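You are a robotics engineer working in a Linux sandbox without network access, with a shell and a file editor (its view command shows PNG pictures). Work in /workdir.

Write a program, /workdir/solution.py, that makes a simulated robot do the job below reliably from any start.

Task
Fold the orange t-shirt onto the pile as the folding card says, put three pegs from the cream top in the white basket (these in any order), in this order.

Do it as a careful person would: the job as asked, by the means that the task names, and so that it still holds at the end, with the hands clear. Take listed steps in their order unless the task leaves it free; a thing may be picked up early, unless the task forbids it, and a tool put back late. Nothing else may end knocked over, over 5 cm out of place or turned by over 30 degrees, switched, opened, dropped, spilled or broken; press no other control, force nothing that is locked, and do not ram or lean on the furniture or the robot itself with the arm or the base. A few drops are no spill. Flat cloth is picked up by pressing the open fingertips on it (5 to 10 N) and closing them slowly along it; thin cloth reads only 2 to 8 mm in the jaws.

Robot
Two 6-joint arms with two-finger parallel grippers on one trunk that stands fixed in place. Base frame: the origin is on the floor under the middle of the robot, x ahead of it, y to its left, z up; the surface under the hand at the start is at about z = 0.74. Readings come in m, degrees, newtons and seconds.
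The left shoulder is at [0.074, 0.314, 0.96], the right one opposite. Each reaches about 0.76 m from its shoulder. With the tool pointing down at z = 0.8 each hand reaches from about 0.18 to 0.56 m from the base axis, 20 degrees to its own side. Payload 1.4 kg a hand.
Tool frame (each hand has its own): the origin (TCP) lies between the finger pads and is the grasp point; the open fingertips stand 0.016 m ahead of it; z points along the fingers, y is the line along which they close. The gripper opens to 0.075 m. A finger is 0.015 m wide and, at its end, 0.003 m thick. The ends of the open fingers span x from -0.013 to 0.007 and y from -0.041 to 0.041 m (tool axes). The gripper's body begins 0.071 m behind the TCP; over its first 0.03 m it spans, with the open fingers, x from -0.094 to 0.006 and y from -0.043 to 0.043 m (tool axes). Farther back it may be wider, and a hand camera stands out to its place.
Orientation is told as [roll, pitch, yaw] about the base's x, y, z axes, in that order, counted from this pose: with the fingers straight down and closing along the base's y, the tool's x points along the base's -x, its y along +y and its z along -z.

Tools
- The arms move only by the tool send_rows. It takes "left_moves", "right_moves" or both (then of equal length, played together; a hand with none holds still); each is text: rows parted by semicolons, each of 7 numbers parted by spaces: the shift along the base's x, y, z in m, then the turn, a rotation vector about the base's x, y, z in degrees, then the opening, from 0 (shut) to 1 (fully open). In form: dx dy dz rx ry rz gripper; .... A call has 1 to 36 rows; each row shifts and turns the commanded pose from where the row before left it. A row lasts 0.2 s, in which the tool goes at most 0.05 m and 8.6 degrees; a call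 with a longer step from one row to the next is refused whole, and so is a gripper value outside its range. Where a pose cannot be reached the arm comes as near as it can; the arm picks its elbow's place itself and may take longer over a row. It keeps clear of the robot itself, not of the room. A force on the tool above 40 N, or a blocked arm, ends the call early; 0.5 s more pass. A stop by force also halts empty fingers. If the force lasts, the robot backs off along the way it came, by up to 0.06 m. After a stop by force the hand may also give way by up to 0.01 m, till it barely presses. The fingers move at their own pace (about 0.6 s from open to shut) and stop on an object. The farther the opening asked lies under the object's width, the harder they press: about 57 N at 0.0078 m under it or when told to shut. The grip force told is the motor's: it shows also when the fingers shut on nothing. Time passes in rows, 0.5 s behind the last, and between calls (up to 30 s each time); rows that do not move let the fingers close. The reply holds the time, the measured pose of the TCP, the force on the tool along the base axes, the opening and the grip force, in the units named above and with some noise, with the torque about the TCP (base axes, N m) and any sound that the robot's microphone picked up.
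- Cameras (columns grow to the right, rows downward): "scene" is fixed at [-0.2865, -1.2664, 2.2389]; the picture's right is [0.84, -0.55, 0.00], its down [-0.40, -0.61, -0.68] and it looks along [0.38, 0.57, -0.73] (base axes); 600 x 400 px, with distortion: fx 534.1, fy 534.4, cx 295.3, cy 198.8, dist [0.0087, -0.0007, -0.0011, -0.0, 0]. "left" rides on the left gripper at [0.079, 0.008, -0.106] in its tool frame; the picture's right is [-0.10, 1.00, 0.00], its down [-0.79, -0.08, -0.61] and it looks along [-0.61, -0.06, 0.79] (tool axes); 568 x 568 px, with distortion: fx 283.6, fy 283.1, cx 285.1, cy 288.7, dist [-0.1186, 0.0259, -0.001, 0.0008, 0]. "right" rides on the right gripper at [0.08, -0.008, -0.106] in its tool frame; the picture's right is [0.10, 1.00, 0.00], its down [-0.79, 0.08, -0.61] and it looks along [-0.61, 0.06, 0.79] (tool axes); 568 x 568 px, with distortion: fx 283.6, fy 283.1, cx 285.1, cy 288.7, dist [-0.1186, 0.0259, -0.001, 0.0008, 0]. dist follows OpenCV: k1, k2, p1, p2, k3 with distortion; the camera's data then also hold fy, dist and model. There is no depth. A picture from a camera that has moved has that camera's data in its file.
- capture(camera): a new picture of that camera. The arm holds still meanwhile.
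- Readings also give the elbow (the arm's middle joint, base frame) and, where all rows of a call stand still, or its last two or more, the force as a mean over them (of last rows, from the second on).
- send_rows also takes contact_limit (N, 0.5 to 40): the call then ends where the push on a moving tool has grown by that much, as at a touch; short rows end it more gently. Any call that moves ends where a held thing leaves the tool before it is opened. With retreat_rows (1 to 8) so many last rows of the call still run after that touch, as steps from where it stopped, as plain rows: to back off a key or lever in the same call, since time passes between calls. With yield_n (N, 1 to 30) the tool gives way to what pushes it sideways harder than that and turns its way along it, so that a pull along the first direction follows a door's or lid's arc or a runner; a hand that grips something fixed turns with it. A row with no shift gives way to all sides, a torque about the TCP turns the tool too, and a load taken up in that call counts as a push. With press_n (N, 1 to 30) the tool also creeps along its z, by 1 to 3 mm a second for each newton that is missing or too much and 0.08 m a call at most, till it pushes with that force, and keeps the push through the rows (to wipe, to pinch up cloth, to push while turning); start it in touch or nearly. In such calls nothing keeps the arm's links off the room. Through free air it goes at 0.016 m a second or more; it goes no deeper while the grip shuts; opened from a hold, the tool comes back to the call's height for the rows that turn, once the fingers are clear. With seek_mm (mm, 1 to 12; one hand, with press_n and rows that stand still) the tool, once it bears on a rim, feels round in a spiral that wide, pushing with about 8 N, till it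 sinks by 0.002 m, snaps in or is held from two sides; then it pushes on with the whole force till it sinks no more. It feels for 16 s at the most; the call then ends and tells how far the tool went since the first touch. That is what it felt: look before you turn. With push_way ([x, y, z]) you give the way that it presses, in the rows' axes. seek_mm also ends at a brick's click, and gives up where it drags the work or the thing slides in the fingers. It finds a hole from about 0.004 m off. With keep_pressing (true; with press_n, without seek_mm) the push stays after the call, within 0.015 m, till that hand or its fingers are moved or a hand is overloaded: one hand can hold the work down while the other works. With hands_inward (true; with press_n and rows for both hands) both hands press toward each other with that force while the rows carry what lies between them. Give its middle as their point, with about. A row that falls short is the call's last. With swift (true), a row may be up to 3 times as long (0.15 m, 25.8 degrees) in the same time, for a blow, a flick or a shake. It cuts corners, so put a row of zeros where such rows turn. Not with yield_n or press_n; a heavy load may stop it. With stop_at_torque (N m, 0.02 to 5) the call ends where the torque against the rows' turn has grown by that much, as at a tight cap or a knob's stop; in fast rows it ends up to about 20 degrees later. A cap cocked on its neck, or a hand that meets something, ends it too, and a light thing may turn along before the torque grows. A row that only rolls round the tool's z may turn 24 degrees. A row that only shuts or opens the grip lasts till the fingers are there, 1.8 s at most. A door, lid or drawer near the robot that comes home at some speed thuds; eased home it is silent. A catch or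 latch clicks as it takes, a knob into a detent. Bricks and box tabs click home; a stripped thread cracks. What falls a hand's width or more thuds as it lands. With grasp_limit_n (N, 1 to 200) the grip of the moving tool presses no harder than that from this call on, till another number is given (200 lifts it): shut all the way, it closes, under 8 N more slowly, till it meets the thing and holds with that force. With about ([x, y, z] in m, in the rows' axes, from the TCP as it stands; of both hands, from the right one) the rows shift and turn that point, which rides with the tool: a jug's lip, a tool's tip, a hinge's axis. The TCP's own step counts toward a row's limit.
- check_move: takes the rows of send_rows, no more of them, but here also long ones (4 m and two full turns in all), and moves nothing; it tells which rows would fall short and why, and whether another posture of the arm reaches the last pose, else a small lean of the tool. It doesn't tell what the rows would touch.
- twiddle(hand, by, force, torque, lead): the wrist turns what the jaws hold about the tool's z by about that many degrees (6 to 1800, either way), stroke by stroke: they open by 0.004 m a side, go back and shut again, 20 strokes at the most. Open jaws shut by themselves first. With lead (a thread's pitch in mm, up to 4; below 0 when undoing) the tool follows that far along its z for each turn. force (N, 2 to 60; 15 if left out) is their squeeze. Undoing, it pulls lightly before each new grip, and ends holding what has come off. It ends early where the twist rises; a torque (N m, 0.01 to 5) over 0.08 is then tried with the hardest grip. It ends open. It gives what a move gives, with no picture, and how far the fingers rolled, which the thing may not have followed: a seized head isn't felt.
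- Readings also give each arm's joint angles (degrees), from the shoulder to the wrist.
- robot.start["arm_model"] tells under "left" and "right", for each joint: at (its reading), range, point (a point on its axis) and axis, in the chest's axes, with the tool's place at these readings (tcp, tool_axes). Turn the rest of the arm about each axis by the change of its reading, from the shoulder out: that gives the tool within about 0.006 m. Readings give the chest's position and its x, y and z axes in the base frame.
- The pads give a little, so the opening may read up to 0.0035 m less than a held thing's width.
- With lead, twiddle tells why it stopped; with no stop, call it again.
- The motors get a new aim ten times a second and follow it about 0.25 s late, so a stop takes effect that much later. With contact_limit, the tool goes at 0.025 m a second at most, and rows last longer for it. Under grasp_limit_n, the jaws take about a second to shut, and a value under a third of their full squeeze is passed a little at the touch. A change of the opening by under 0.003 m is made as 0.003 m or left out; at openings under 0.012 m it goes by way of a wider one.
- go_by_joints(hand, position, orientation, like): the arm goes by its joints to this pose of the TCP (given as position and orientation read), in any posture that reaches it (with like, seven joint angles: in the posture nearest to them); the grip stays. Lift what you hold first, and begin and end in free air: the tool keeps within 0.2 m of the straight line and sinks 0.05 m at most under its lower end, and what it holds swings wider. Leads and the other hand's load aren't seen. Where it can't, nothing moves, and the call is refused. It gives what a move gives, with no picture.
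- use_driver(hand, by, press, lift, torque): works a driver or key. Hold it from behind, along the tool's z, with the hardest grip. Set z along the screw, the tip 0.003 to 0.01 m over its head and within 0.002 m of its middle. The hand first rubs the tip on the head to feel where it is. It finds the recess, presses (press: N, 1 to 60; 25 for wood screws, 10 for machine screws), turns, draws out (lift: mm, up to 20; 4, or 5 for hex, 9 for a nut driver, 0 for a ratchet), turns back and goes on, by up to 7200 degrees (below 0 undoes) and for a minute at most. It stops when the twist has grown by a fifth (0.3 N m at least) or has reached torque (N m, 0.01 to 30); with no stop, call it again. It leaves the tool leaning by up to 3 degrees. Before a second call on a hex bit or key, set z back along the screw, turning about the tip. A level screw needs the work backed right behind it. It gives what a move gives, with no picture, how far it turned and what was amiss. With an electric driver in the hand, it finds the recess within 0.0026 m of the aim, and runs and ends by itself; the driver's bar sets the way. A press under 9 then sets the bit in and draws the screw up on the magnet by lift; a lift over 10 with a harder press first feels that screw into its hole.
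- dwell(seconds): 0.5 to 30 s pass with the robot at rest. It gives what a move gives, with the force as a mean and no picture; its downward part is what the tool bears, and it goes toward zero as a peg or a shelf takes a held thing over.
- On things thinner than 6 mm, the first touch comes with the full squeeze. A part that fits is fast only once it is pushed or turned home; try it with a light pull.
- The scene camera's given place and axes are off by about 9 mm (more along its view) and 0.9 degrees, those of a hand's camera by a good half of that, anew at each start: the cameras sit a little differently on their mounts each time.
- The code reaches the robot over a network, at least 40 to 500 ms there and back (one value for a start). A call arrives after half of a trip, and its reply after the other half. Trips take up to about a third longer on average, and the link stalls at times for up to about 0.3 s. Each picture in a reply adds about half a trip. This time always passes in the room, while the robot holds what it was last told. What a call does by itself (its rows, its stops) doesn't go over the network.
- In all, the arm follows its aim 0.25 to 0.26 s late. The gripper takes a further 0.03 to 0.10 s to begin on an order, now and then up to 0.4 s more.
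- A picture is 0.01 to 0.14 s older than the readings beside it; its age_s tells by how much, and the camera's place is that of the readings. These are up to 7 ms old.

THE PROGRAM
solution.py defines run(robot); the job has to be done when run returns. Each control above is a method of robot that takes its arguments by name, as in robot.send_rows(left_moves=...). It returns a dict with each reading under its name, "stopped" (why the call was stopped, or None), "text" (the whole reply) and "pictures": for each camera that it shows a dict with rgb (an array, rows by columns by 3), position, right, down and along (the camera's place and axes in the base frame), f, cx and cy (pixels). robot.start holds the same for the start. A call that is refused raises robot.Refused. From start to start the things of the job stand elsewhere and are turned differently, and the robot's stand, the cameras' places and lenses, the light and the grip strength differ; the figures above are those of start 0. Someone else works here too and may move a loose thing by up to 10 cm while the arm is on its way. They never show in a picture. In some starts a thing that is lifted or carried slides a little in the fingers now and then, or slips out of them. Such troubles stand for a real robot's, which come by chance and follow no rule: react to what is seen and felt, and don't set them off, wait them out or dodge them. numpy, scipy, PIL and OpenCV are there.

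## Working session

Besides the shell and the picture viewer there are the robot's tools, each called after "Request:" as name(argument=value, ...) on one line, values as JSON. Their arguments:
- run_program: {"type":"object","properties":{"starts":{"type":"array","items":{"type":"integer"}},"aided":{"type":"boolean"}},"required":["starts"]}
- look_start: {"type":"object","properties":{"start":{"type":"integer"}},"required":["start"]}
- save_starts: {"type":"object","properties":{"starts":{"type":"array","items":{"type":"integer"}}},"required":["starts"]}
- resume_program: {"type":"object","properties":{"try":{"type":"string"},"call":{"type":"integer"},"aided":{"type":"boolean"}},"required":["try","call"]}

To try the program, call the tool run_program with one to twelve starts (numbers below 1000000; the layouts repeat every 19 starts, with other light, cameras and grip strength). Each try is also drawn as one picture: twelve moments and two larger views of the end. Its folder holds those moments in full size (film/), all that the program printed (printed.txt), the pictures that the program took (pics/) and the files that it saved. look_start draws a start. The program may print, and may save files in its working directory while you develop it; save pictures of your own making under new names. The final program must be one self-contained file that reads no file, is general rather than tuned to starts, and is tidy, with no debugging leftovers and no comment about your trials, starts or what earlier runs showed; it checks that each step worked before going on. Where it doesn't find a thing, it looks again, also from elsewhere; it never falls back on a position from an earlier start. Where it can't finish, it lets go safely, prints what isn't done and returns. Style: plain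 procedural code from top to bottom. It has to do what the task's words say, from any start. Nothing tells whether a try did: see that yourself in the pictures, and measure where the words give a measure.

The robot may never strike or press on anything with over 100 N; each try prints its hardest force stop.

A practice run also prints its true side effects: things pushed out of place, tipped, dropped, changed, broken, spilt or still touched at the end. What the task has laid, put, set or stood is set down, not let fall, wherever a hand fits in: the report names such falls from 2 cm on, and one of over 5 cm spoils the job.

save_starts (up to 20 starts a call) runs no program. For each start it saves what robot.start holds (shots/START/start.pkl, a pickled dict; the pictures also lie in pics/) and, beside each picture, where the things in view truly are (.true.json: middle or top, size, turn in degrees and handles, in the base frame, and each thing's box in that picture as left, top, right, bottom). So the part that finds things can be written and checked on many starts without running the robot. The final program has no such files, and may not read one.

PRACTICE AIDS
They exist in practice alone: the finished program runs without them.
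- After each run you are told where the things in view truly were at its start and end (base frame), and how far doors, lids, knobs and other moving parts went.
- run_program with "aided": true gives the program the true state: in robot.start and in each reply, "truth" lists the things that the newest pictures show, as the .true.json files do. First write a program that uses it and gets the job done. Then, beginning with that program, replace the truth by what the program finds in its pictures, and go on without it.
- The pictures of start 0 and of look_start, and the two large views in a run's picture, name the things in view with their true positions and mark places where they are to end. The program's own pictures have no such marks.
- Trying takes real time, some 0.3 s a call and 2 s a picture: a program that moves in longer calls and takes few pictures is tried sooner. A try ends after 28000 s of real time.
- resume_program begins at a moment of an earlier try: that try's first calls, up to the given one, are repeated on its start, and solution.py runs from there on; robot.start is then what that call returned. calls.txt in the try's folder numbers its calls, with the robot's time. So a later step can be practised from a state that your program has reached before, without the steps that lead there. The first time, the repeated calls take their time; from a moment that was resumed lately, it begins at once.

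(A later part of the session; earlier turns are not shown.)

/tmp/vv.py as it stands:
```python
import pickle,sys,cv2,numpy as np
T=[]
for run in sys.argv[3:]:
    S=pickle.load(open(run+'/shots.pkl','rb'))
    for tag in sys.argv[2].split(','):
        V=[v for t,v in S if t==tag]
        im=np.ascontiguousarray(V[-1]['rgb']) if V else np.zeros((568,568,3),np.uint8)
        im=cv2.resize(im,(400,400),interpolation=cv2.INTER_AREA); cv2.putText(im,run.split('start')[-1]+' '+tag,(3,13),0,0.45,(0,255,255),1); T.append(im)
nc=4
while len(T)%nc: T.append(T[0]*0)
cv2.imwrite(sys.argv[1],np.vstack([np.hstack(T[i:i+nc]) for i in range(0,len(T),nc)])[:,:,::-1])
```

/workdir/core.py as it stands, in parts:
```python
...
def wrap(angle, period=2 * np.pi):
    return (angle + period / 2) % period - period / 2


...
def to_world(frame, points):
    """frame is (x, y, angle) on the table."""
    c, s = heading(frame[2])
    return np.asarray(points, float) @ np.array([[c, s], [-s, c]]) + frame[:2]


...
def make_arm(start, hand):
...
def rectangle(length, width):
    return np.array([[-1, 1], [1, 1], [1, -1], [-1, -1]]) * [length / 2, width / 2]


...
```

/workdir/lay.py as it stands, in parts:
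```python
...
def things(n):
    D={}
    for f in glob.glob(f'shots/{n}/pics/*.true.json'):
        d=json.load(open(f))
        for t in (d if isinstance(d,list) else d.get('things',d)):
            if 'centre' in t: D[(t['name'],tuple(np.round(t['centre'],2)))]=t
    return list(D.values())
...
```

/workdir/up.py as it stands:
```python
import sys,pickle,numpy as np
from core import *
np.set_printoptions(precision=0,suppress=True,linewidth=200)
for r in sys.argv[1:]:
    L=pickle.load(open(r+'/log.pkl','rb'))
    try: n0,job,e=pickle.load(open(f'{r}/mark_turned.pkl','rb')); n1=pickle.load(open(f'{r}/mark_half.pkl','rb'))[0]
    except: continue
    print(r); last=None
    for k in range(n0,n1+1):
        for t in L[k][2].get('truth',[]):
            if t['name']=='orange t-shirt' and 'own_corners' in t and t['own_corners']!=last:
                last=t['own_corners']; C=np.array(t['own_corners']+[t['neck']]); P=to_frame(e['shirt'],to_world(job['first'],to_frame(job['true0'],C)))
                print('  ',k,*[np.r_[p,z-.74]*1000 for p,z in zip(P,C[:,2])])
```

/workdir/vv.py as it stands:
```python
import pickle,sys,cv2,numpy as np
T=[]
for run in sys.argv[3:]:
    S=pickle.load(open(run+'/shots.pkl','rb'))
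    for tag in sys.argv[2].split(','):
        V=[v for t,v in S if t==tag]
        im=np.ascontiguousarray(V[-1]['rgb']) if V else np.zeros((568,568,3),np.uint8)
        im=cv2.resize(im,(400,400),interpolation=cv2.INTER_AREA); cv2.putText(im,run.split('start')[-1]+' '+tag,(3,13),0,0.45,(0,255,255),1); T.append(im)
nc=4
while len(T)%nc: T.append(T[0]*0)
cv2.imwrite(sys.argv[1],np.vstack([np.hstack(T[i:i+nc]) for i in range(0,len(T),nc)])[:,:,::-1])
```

```bash
cd /workdir; for f in core consts cloth see fold half xfer pegs exp; do cp $f.py old/${f}_023.py; done; R=$(ls -d runs/023_*); python3 up.py $R; for r in $R; do echo $r; grep -hE "^(WIDTH|TURNED|pinched|PACKET|TROUBLE|astray|tow lean)" $r/say.txt | cut -c1-60 | tr '\n' '|'; echo; done; python3 ctop.py v/a.png 4 0.0014 packet:right,packet:left,done,patted:right:0 $R;  python3 vv.py v/b.png tow $R
```

```text
runs/023_start21
   68 [  5. -37.  15.] [ 8. 20. 17.] [310.   3.  10.] [294.  53.  14.] [370.  74.   2.]
   70 [  3. -36.  14.] [ 7. 20. 16.] [309.   3.  10.] [293.  53.  14.] [369.  74.   2.]
   71 [ -8. -41.  24.] [-2. 24. 20.] [298.   3.  10.] [286.  53.  13.] [365.  68.   2.]
   73 [ 18. -50. 251.] [ -4.  20. 224.] [193. -18.  10.] [190.  34.  12.] [279.  30.   2.]
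   74 [ 14. -50. 251.] [ -4.  23. 224.] [189. -19.  10.] [186.  33.  12.] [275.  29.   2.]
   75 [ 13. -50. 251.] [ -5.  24. 224.] [188. -20.  10.] [186.  33.  12.] [275.  29.   2.]
   76 [277. -46.  42.] [258.  33.  39.] [187. -20.   9.] [184.  33.  10.] [274.  27.   2.]
   77 [324. -28.   2.] [328.  34.   2.] [187. -20.   9.] [184.  33.  10.] [272.  26.   2.]
runs/023_start28
   62 [  6. -14.  16.] [ 3. 42. 18.] [334. -50.  14.] [339. -22.  13.] [420.  -7.   2.]
   65 [  3. -17.  14.] [ 3. 44. 18.] [334. -50.  14.] [339. -22.  13.] [420.  -7.   2.]
   66 [ -7. -30.  26.] [ 7. 51. 27.] [321. -56.  14.] [327. -28.  13.] [409. -17.   2.]
   67 [  7. -25. 245.] [  5.  44. 242.] [199. -55.  14.] [203. -28.  13.] [285. -14.   2.]
   68 [  3. -25. 246.] [  3.  47. 239.] [197. -56.  14.] [201. -29.  13.] [283. -14.   2.]
   69 [  3. -25. 246.] [  3.  48. 239.] [197. -56.  14.] [201. -29.  13.] [283. -14.   2.]
   70 [258. -27.  38.] [257.  39.  47.] [196. -55.  11.] [201. -28.  13.] [281. -16.   2.]
   71 [330. -29.   2.] [329.  35.  10.] [197. -55.  11.] [202. -28.  13.] [282. -16.   2.]
runs/023_start32
   60 [ 3. -4. 24.] [-0.  9. 14.] [354.  -4.  15.] [339.  37.  20.] [421.  14.   2.]
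   62 [ 3. -2. 23.] [-0.  8. 14.] [354.  -4.  15.] [339.  37.  20.] [421.  14.   2.]
   63 [ -8. -12.  25.] [-10.  16.  12.] [339.  -6.  14.] [326.  35.  20.] [407.  11.   2.]
   64 [  5.  -5. 249.] [-10.  15. 226.] [212.  -8.  14.] [198.  34.  19.] [280.  12.   2.]
   65 [  1.  -6. 245.] [ -9.  15. 226.] [211.  -8.  14.] [197.  34.  19.] [278.  12.   2.]
   66 [ -2.  -7. 245.] [-10.  17. 224.] [210.  -8.  14.] [196.  34.  19.] [277.  12.   2.]
   67 [258.  -2.  44.] [247.  21.  36.] [210.  -7.  12.] [196.  34.  14.] [277.  11.   2.]
   68 [317.   5.   2.] [322.  13.   8.] [210.  -7.  13.] [196.  34.  14.] [276.  12.   2.]
runs/023_start50
   73 [ -2. -19.  16.] [14. 18. 23.] [338. -30.  11.] [326.  37.  20.] [424.  -0.   2.]
   75 [ -2. -16.  17.] [13. 17. 23.] [336. -31.  11.] [326.  38.  20.] [424.  -1.   2.]
   76 [-11. -35.  20.] [ 1. 26. 18.] [317. -33.  11.] [306.  37.  20.] [404.  -4.   2.]
   78 [ -6. -37. 243.] [  5.  22. 240.] [193. -28.  11.] [181.  41.  20.] [280.   4.   2.]
   79 [ -8. -35. 243.] [  6.  26. 240.] [189. -28.  11.] [177.  40.  20.] [276.   3.   2.]
   80 [-10. -34. 244.] [  6.  27. 240.] [190. -29.  11.] [177.  40.  20.] [276.   3.   2.]
   81 [249. -27.  45.] [272.  26.  44.] [190. -28.  11.] [179.  44.  13.] [276.   3.   2.]
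   82 [333. -23.   5.] [329.  23.   3.] [192. -28.  10.] [180.  44.  13.] [277.   3.   2.]
runs/023_start62
   69 [  4. -16.  15.] [ 2. 33. 19.] [323. -56.  20.] [320.   6.  17.] [415. -10.   2.]
   78 [  2. -17.  15.] [ 1. 34. 19.] [323. -56.  20.] [320.   6.  17.] [415. -10.   2.]
   79 [ -5. -23.  20.] [-1. 44. 16.] [317. -57.  20.] [316.   4.  17.] [412. -14.   2.]
   80 [ -5. -23.  19.] [-1. 44. 16.] [317. -57.  20.] [316.   4.  17.] [412. -14.   2.]
   81 [  5. -26. 235.] [  5.  30. 240.] [200. -61.  21.] [197.   1.  17.] [293. -16.   2.]
   82 [  3. -26. 235.] [  4.  33. 237.] [199. -61.  21.] [196.   1.  17.] [292. -16.   2.]
   83 [  3. -25. 236.] [  3.  35. 235.] [199. -61.  21.] [196.   1.  17.] [292. -16.   2.]
   84 [262. -24.  44.] [257.  27.  40.] [197. -63.  15.] [194.   1.  17.] [290. -17.   2.]
   85 [313. -21.   2.] [314.  23.   2.] [197. -63.  15.] [194.   1.  17.] [290. -17.   2.]
runs/023_start64
   60 [  5. -30.  20.] [ 3. 30. 18.] [333. -18.  11.] [322.  20.   7.] [427.  -7.   2.]
   61 [  5. -30.  19.] [ 3. 30. 18.] [333. -18.  11.] [322.  20.   7.] [427.  -7.   2.]
   62 [  7. -26.  19.] [ 3. 30. 18.] [333. -18.  11.] [322.  20.   7.] [427.  -7.   2.]
   63 [  4. -30.  30.] [-2. 42. 18.] [314. -21.  11.] [305.  20.   7.] [410. -13.   2.]
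   64 [  8. -30. 248.] [  0.  41. 240.] [187. -31.  11.] [177.   9.   7.] [282. -22.   2.]
   65 [  7. -32. 247.] [ -3.  41. 237.] [185. -30.  11.] [176.   9.   7.] [279. -22.   2.]
   66 [  5. -33. 246.] [ -5.  41. 235.] [185. -30.  11.] [174.   9.   7.] [278. -22.   2.]
   67 [269. -33.  49.] [240.  37.  31.] [185. -29.  11.] [175.  10.   7.] [276. -23.   2.]
   68 [335. -38.   2.] [332.  28.   2.] [185. -29.  11.] [175.  10.   7.] [277. -23.   2.]
runs/023_start21
pinched [0.0021, 0.0028] [50.8, 51.0] l [ 0.7  0.8 -0.4] rot|pinched [0.0018, 0.0035] [50.9, 38.9] l [-11.2  -2.4  -4.8] |WIDTH [0.1693 0.1951]|astray l [-2.1  1.8  7.8] rot [-1.2  0.2 -0.7]|astray r [ 1.5 -0.4  3.5] rot [ 0.1 -0.6 -1.3]|WIDTH [0.1708 0.1822]|TURNED [ 5.5465 -4.6223 84.4941]|pinched [0.0035, 0.0035] [5.5, 50.9] l [-5.1  1.1  0.1] rot |PACKET [ 0.3363 -0.1562  0.1723] [ 2.1159 -0.0584 87.8374] 2|tow lean 0.56|pinched [0.0077] [36.6] r [  0.7 -11.2  -1.2] rot [ 2.6  0.6|
runs/023_start28
pinched [0.0029, 0.0021] [60.0, 50.5] l [ 6.  -0.9  0.1] rot|pinched [0.0029, 0.0021] [46.6, 52.1] l [-8.2  1.8 -1.7] rot|WIDTH [0.1782 0.1916]|WIDTH [0.1809 0.1893]|TURNED [ 5.9815 -9.1675 13.338 ]|pinched [0.0043, 0.0031] [60.1, 58.3] l [4.1 0.8 0.3] rot [-|astray l [ 1.1 -3.3  8.1] rot [ 0.3 -1.2  1.1]|astray r [1.6 1.2 5.5] rot [ 0.2 -0.4 -1. ]|PACKET [ 0.3498 -0.1441  0.1531] [  6.3266  -8.1923 -10.2014|tow lean 0.44|pinched [0.0066] [49.3] r [  4.2 -10.3   2.2] rot [ 2.3 -1.2|
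runs/023_start32
pinched [0.0023, 0.0026] [57.0, 46.9] l [-0.1  3.3 -1.8] rot|pinched [0.002, 0.0033] [56.4, 50.4] l [-9.8 -1.8 -2.3] rot |WIDTH [0.1542 0.1772]|WIDTH [0.1556 0.1755]|TURNED [ 3.9957 -1.3329 45.6529]|pinched [0.0026, 0.0033] [59.7, 52.2] l [-3.9  1.2  0.3] rot|PACKET [ 0.3366 -0.0955  0.0626] [  3.7465 -15.6198  16.9328|tow lean 0.28|pinched [0.0073] [46.2] r [ 2.5 -8.5  2.8] rot [ 1.3  0.3 -0|
runs/023_start50
pinched [0.0022, 0.0046] [55.0, 15.9] l [ 6.3 -0.6  1. ] rot|pinched [0.0011, 0.003] [55.0, 54.9] l [-13.2   1.7  -1.8] r|pinched [0.0029] [9.1] l [-8.4  4.8 -1.3] rot [ 0.9  1.9 -1.|WIDTH [0.1761 0.1975]|WIDTH [0.1785 0.1958]|TURNED [ 7.9219  1.7241 46.786 ]|pinched [0.0066, 0.0048] [15.3, 8.5] l [-2.3  0.6  0.9] rot |PACKET [ 0.3725 -0.0692  0.345 ] [ 5.5777  5.3729 -1.7636] 2|tow lean 0.36|pinched [0.0083] [25.8] r [ 6.2 -9.9  0.1] rot [ 1.5  0.3 -0|
runs/023_start62
pinched [0.0032, 0.002] [50.0, 33.7] l [ 5.9 -1.9 -1.4] rot |pinched [0.0029, 0.0023] [49.8, 39.0] l [-8.3  2.4  0.1] rot|WIDTH [0.1592 0.197 ]|WIDTH [0.1837 0.1954]|TURNED [  7.7937   8.2671 -26.493 ]|pinched [0.0, 0.0] [38.5, 38.6] l [-0.6  0.7 -0.5] rot [ 0. |pinched [0.0065, 0.0036] [8.9, 16.1] l [ 5.3  2.9 -2.2] rot |astray l [ 0.4 -1.9  3.8] rot [ 0.1 -1.   1.4]|astray r [-1.3  2.8  7.2] rot [-0.1 -1.1 -0.8]|PACKET [ 0.3472 -0.099   0.1435] [  1.3586 -12.5775  19.9734|tow lean 0.6|pinched [0.0076] [31.9] r [  4.2 -13.5   1.9] rot [ 2.5 -0.9|
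runs/023_start64
pinched [0.0029, 0.0021] [55.7, 55.7] l [ 5.4 -1.1 -0.9] rot|pinched [0.0029, 0.0019] [46.5, 56.0] l [-12.3   3.4  -1.3] |WIDTH [0.1856 0.187 ]|WIDTH [0.1878 0.1857]|TURNED [ 12.0447   8.3401 -46.348 ]|pinched [0.0042, 0.0032] [55.6, 56.0] l [ 3.7 -0.6 -1. ] rot|PACKET [ 0.4049 -0.0691 -0.3267] [  1.2265 -12.0653  19.6213|tow lean 0.6|pinched [0.0071] [48.1] r [ -2.3 -15.2  -0.5] rot [ 2.5 -0.3|
```

View /workdir/v/a.png

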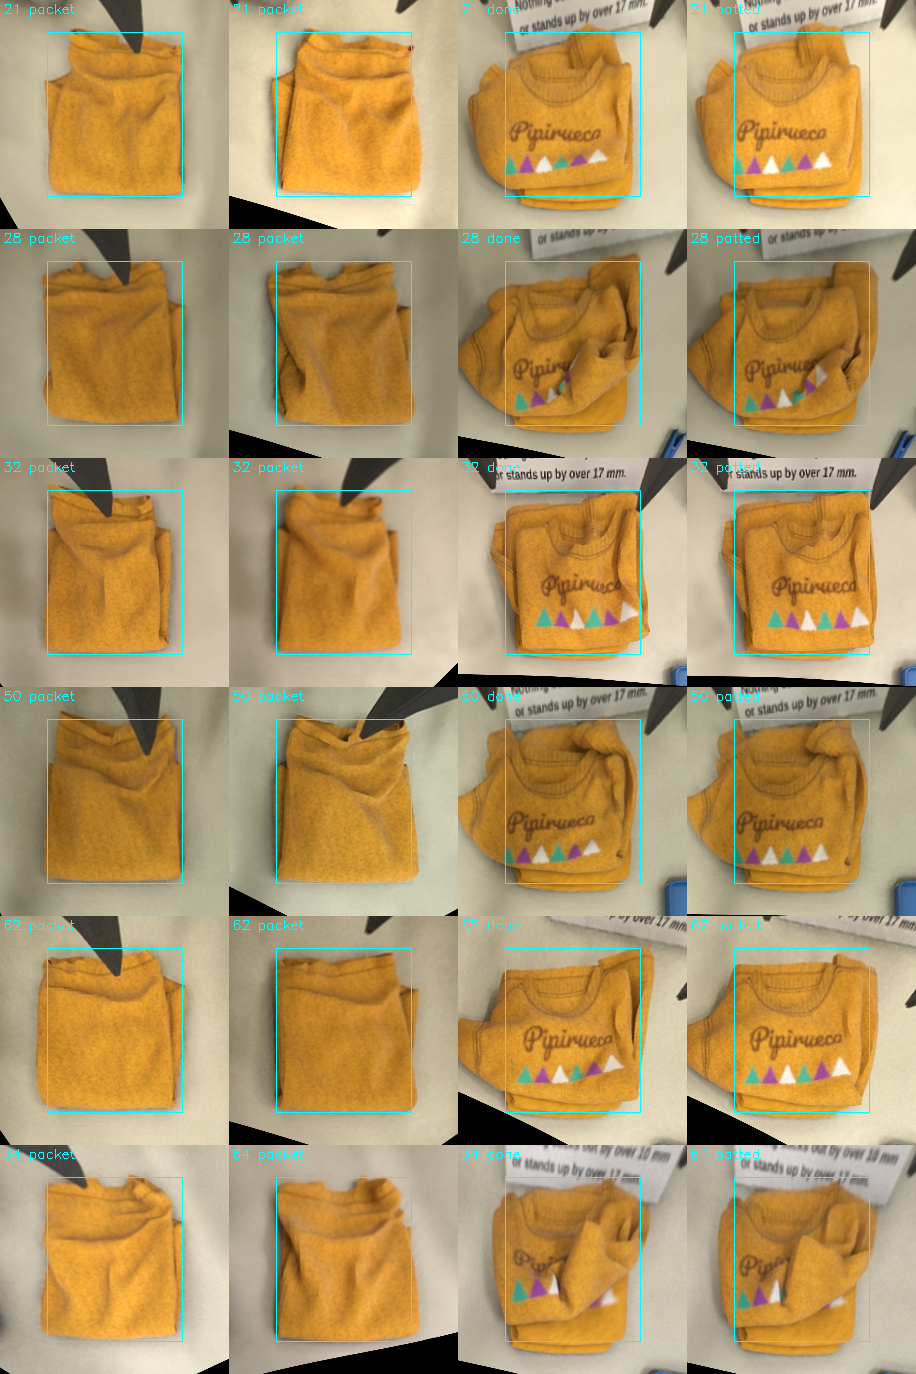

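View /workdir/v/b.png

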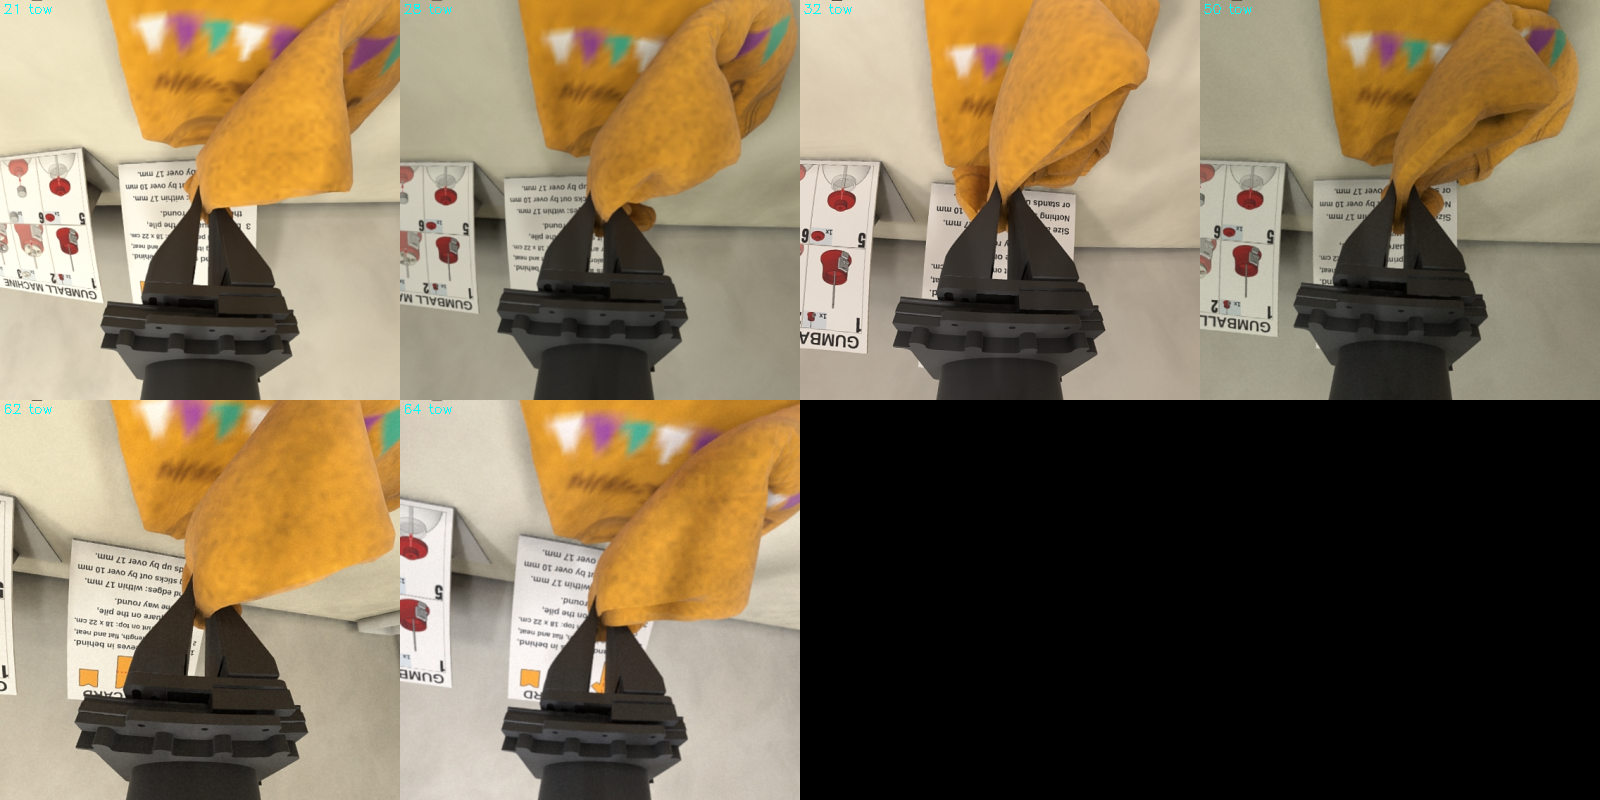

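```bash
cd /workdir
python3 - <<'E'
from core import *
from lay import things
import pickle,glob
np.set_printoptions(precision=3,suppress=True,linewidth=200)
def fr(t): return np.r_[t['centre'][:2],np.radians(t['yaw'])]
def rim(t):
    R=rectangle(*t['size'][:2]); return to_world(fr(t),np.vstack([np.linspace(a,b,15) for a,b in zip(R,np.roll(R,-1,0))]))
for n in range(19):
    T=[t for t in things(n) if 'centre' in t and 'size' in t]
    P=[t for t in T if 'folded' in t['name'] and t['centre'][2]>.76]
    if not P: print(n,'no pile'); continue
    p=P[0]; out=[]
    for t in T:
        if 'shirt' in t['name']: continue
        d=np.linalg.norm(rim(p)[:,None]-rim(t),axis=-1).min()
        if d<.12: out.append('%s d%d at %s sz%s y%d'%(t['name'][:8],d*1000,np.array(t['centre'][:2])-p['centre'][:2],np.array(t['size']),t['yaw']))
    print(n,np.array(p['centre'][:2]),round(wrap(p['yaw']+90,360)),' | '.join(out))
a=make_arm(pickle.load(open('shots/0/start.pkl','rb')),'right'); print(np.degrees(a['range']))
for r in sorted(glob.glob('runs/021_*')+glob.glob('runs/019_*')):
    L=pickle.load(open(r+'/log.pkl','rb')); A=[t for _,_,x in L for t in x.get('truth',[]) if t['name']=='folded orange t-shirt' and 'centre' in t]
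    print(r,[(np.array(B[-1]['centre'][:2])-B[0]['centre'][:2],B[-1]['yaw']-B[0]['yaw']) for B in ([t for t in A if t['centre'][2]>.76],[t for t in A if t['centre'][2]<.76]) if B])
E
python3 vv.py v/b.png up runs/023_start2* runs/023_start6*
```

```text
0 [ 0.397 -0.503] -2 peg d43 at [-0.177 -0.059] sz[0.072 0.017 0.012] y-78 | blue scr d54 at [-0.117 -0.207] sz[0.12  0.11  0.022] y-90
1 no pile
2 no pile
3 [ 0.376 -0.388] 10 blue scr d49 at [-0.096 -0.222] sz[0.12  0.11  0.022] y-90
4 [ 0.399 -0.384] 0 peg d70 at [ 0.118 -0.202] sz[0.072 0.017 0.012] y110
5 no pile
6 [ 0.466 -0.457] -20 peg d31 at [-0.181 -0.052] sz[0.072 0.017 0.012] y80 | blue scr d114 at [-0.136 -0.253] sz[0.12  0.11  0.022] y-90
7 [ 0.556 -0.583] 10 peg d46 at [-0.183  0.012] sz[0.072 0.017 0.012] y114 | blue scr d59 at [-0.176 -0.227] sz[0.12  0.11  0.022] y-90
8 [ 0.38  -0.346] 14 blue scr d84 at [-0.1   -0.264] sz[0.12  0.11  0.022] y-90 | folding  d84 at [ 0.32  -0.022] sz[0.26  0.203 0.283] y-91
9 [ 0.431 -0.646] -5 peg d77 at [-0.163 -0.16 ] sz[0.072 0.017 0.012] y-33 | blue scr d117 at [-0.151 -0.264] sz[0.12  0.11  0.022] y-90
10 [ 0.466 -0.611] 26 peg d64 at [-0.187 -0.081] sz[0.072 0.017 0.012] y87
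11 [ 0.473 -0.306] -11 blue scr d112 at [-0.143 -0.254] sz[0.12  0.11  0.022] y-90 | folding  d48 at [ 0.28  -0.052] sz[0.26  0.203 0.283] y-90
12 [ 0.495 -0.55 ] -2 peg d62 at [-0.193 -0.017] sz[0.072 0.017 0.012] y100 | blue scr d59 at [-0.165 -0.21 ] sz[0.12  0.11  0.022] y-90
13 [ 0.474 -0.547] -3 peg d41 at [-0.182  0.023] sz[0.072 0.017 0.012] y-60 | blue scr d67 at [-0.194 -0.213] sz[0.12  0.11  0.022] y-90
14 [ 0.555 -0.605] 14 peg d52 at [-0.204  0.051] sz[0.072 0.017 0.012] y69 | blue scr d40 at [-0.175 -0.205] sz[0.12  0.11  0.022] y-90
15 [ 0.451 -0.631] 10 peg d66 at [-0.208  0.012] sz[0.072 0.017 0.012] y123
16 [ 0.482 -0.506] -22 peg d64 at [-0.207 -0.114] sz[0.072 0.017 0.012] y6
17 [ 0.499 -0.527] -14 peg d54 at [-0.209  0.009] sz[0.072 0.017 0.012] y142 | blue scr d100 at [-0.169 -0.233] sz[0.12  0.11  0.022] y-90
18 [ 0.453 -0.576] 1 peg d66 at [-0.218  0.009] sz[0.072 0.017 0.012] y168 | blue scr d27 at [-0.173 -0.184] sz[0.12  0.11  0.022] y-90
[[-148.  173.]
 [ -88.  118.]
 [   2.  175.]
 [ -88.   88.]
 [   2.  178.]
 [-118.  118.]]
runs/019_start27 [(array([0., 0.]), 0.0), (array([0., 0.]), 0.0)]
runs/019_start33 [(array([ 0.005, -0.02 ]), 1.0), (array([ 0.004, -0.017]), 1.0)]
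runs/019_start36 [(array([ 0.   , -0.001]), 0.0), (array([0., 0.]), 0.0)]
runs/019_start38 [(array([ 0.   , -0.001]), 0.0), (array([0., 0.]), 0.0)]
runs/019_start40 [(array([-0.007, -0.033]), 5.0), (array([-0.004, -0.026]), 4.0)]
runs/019_start60 [(array([0., 0.]), 0.0), (array([0., 0.]), 0.0)]
runs/021_start43 [(array([ 0.001, -0.002]), 1.0), (array([ 0.001, -0.003]), 1.0)]
runs/021_start45 [(array([ 0.   , -0.001]), 0.0), (array([ 0.001, -0.001]), 0.0)]
runs/021_start47 [(array([-0.001,  0.   ]), -1.0), (array([0., 0.]), 0.0)]
runs/021_start48 [(array([-0.002,  0.005]), 2.0), (array([-0.003,  0.003]), 2.0)]
runs/021_start51 [(array([0., 0.]), 0.0), (array([0., 0.]), 0.0)]
runs/021_start54 [(array([ 0.   , -0.001]), 0.0), (array([0., 0.]), 0.0)]
```

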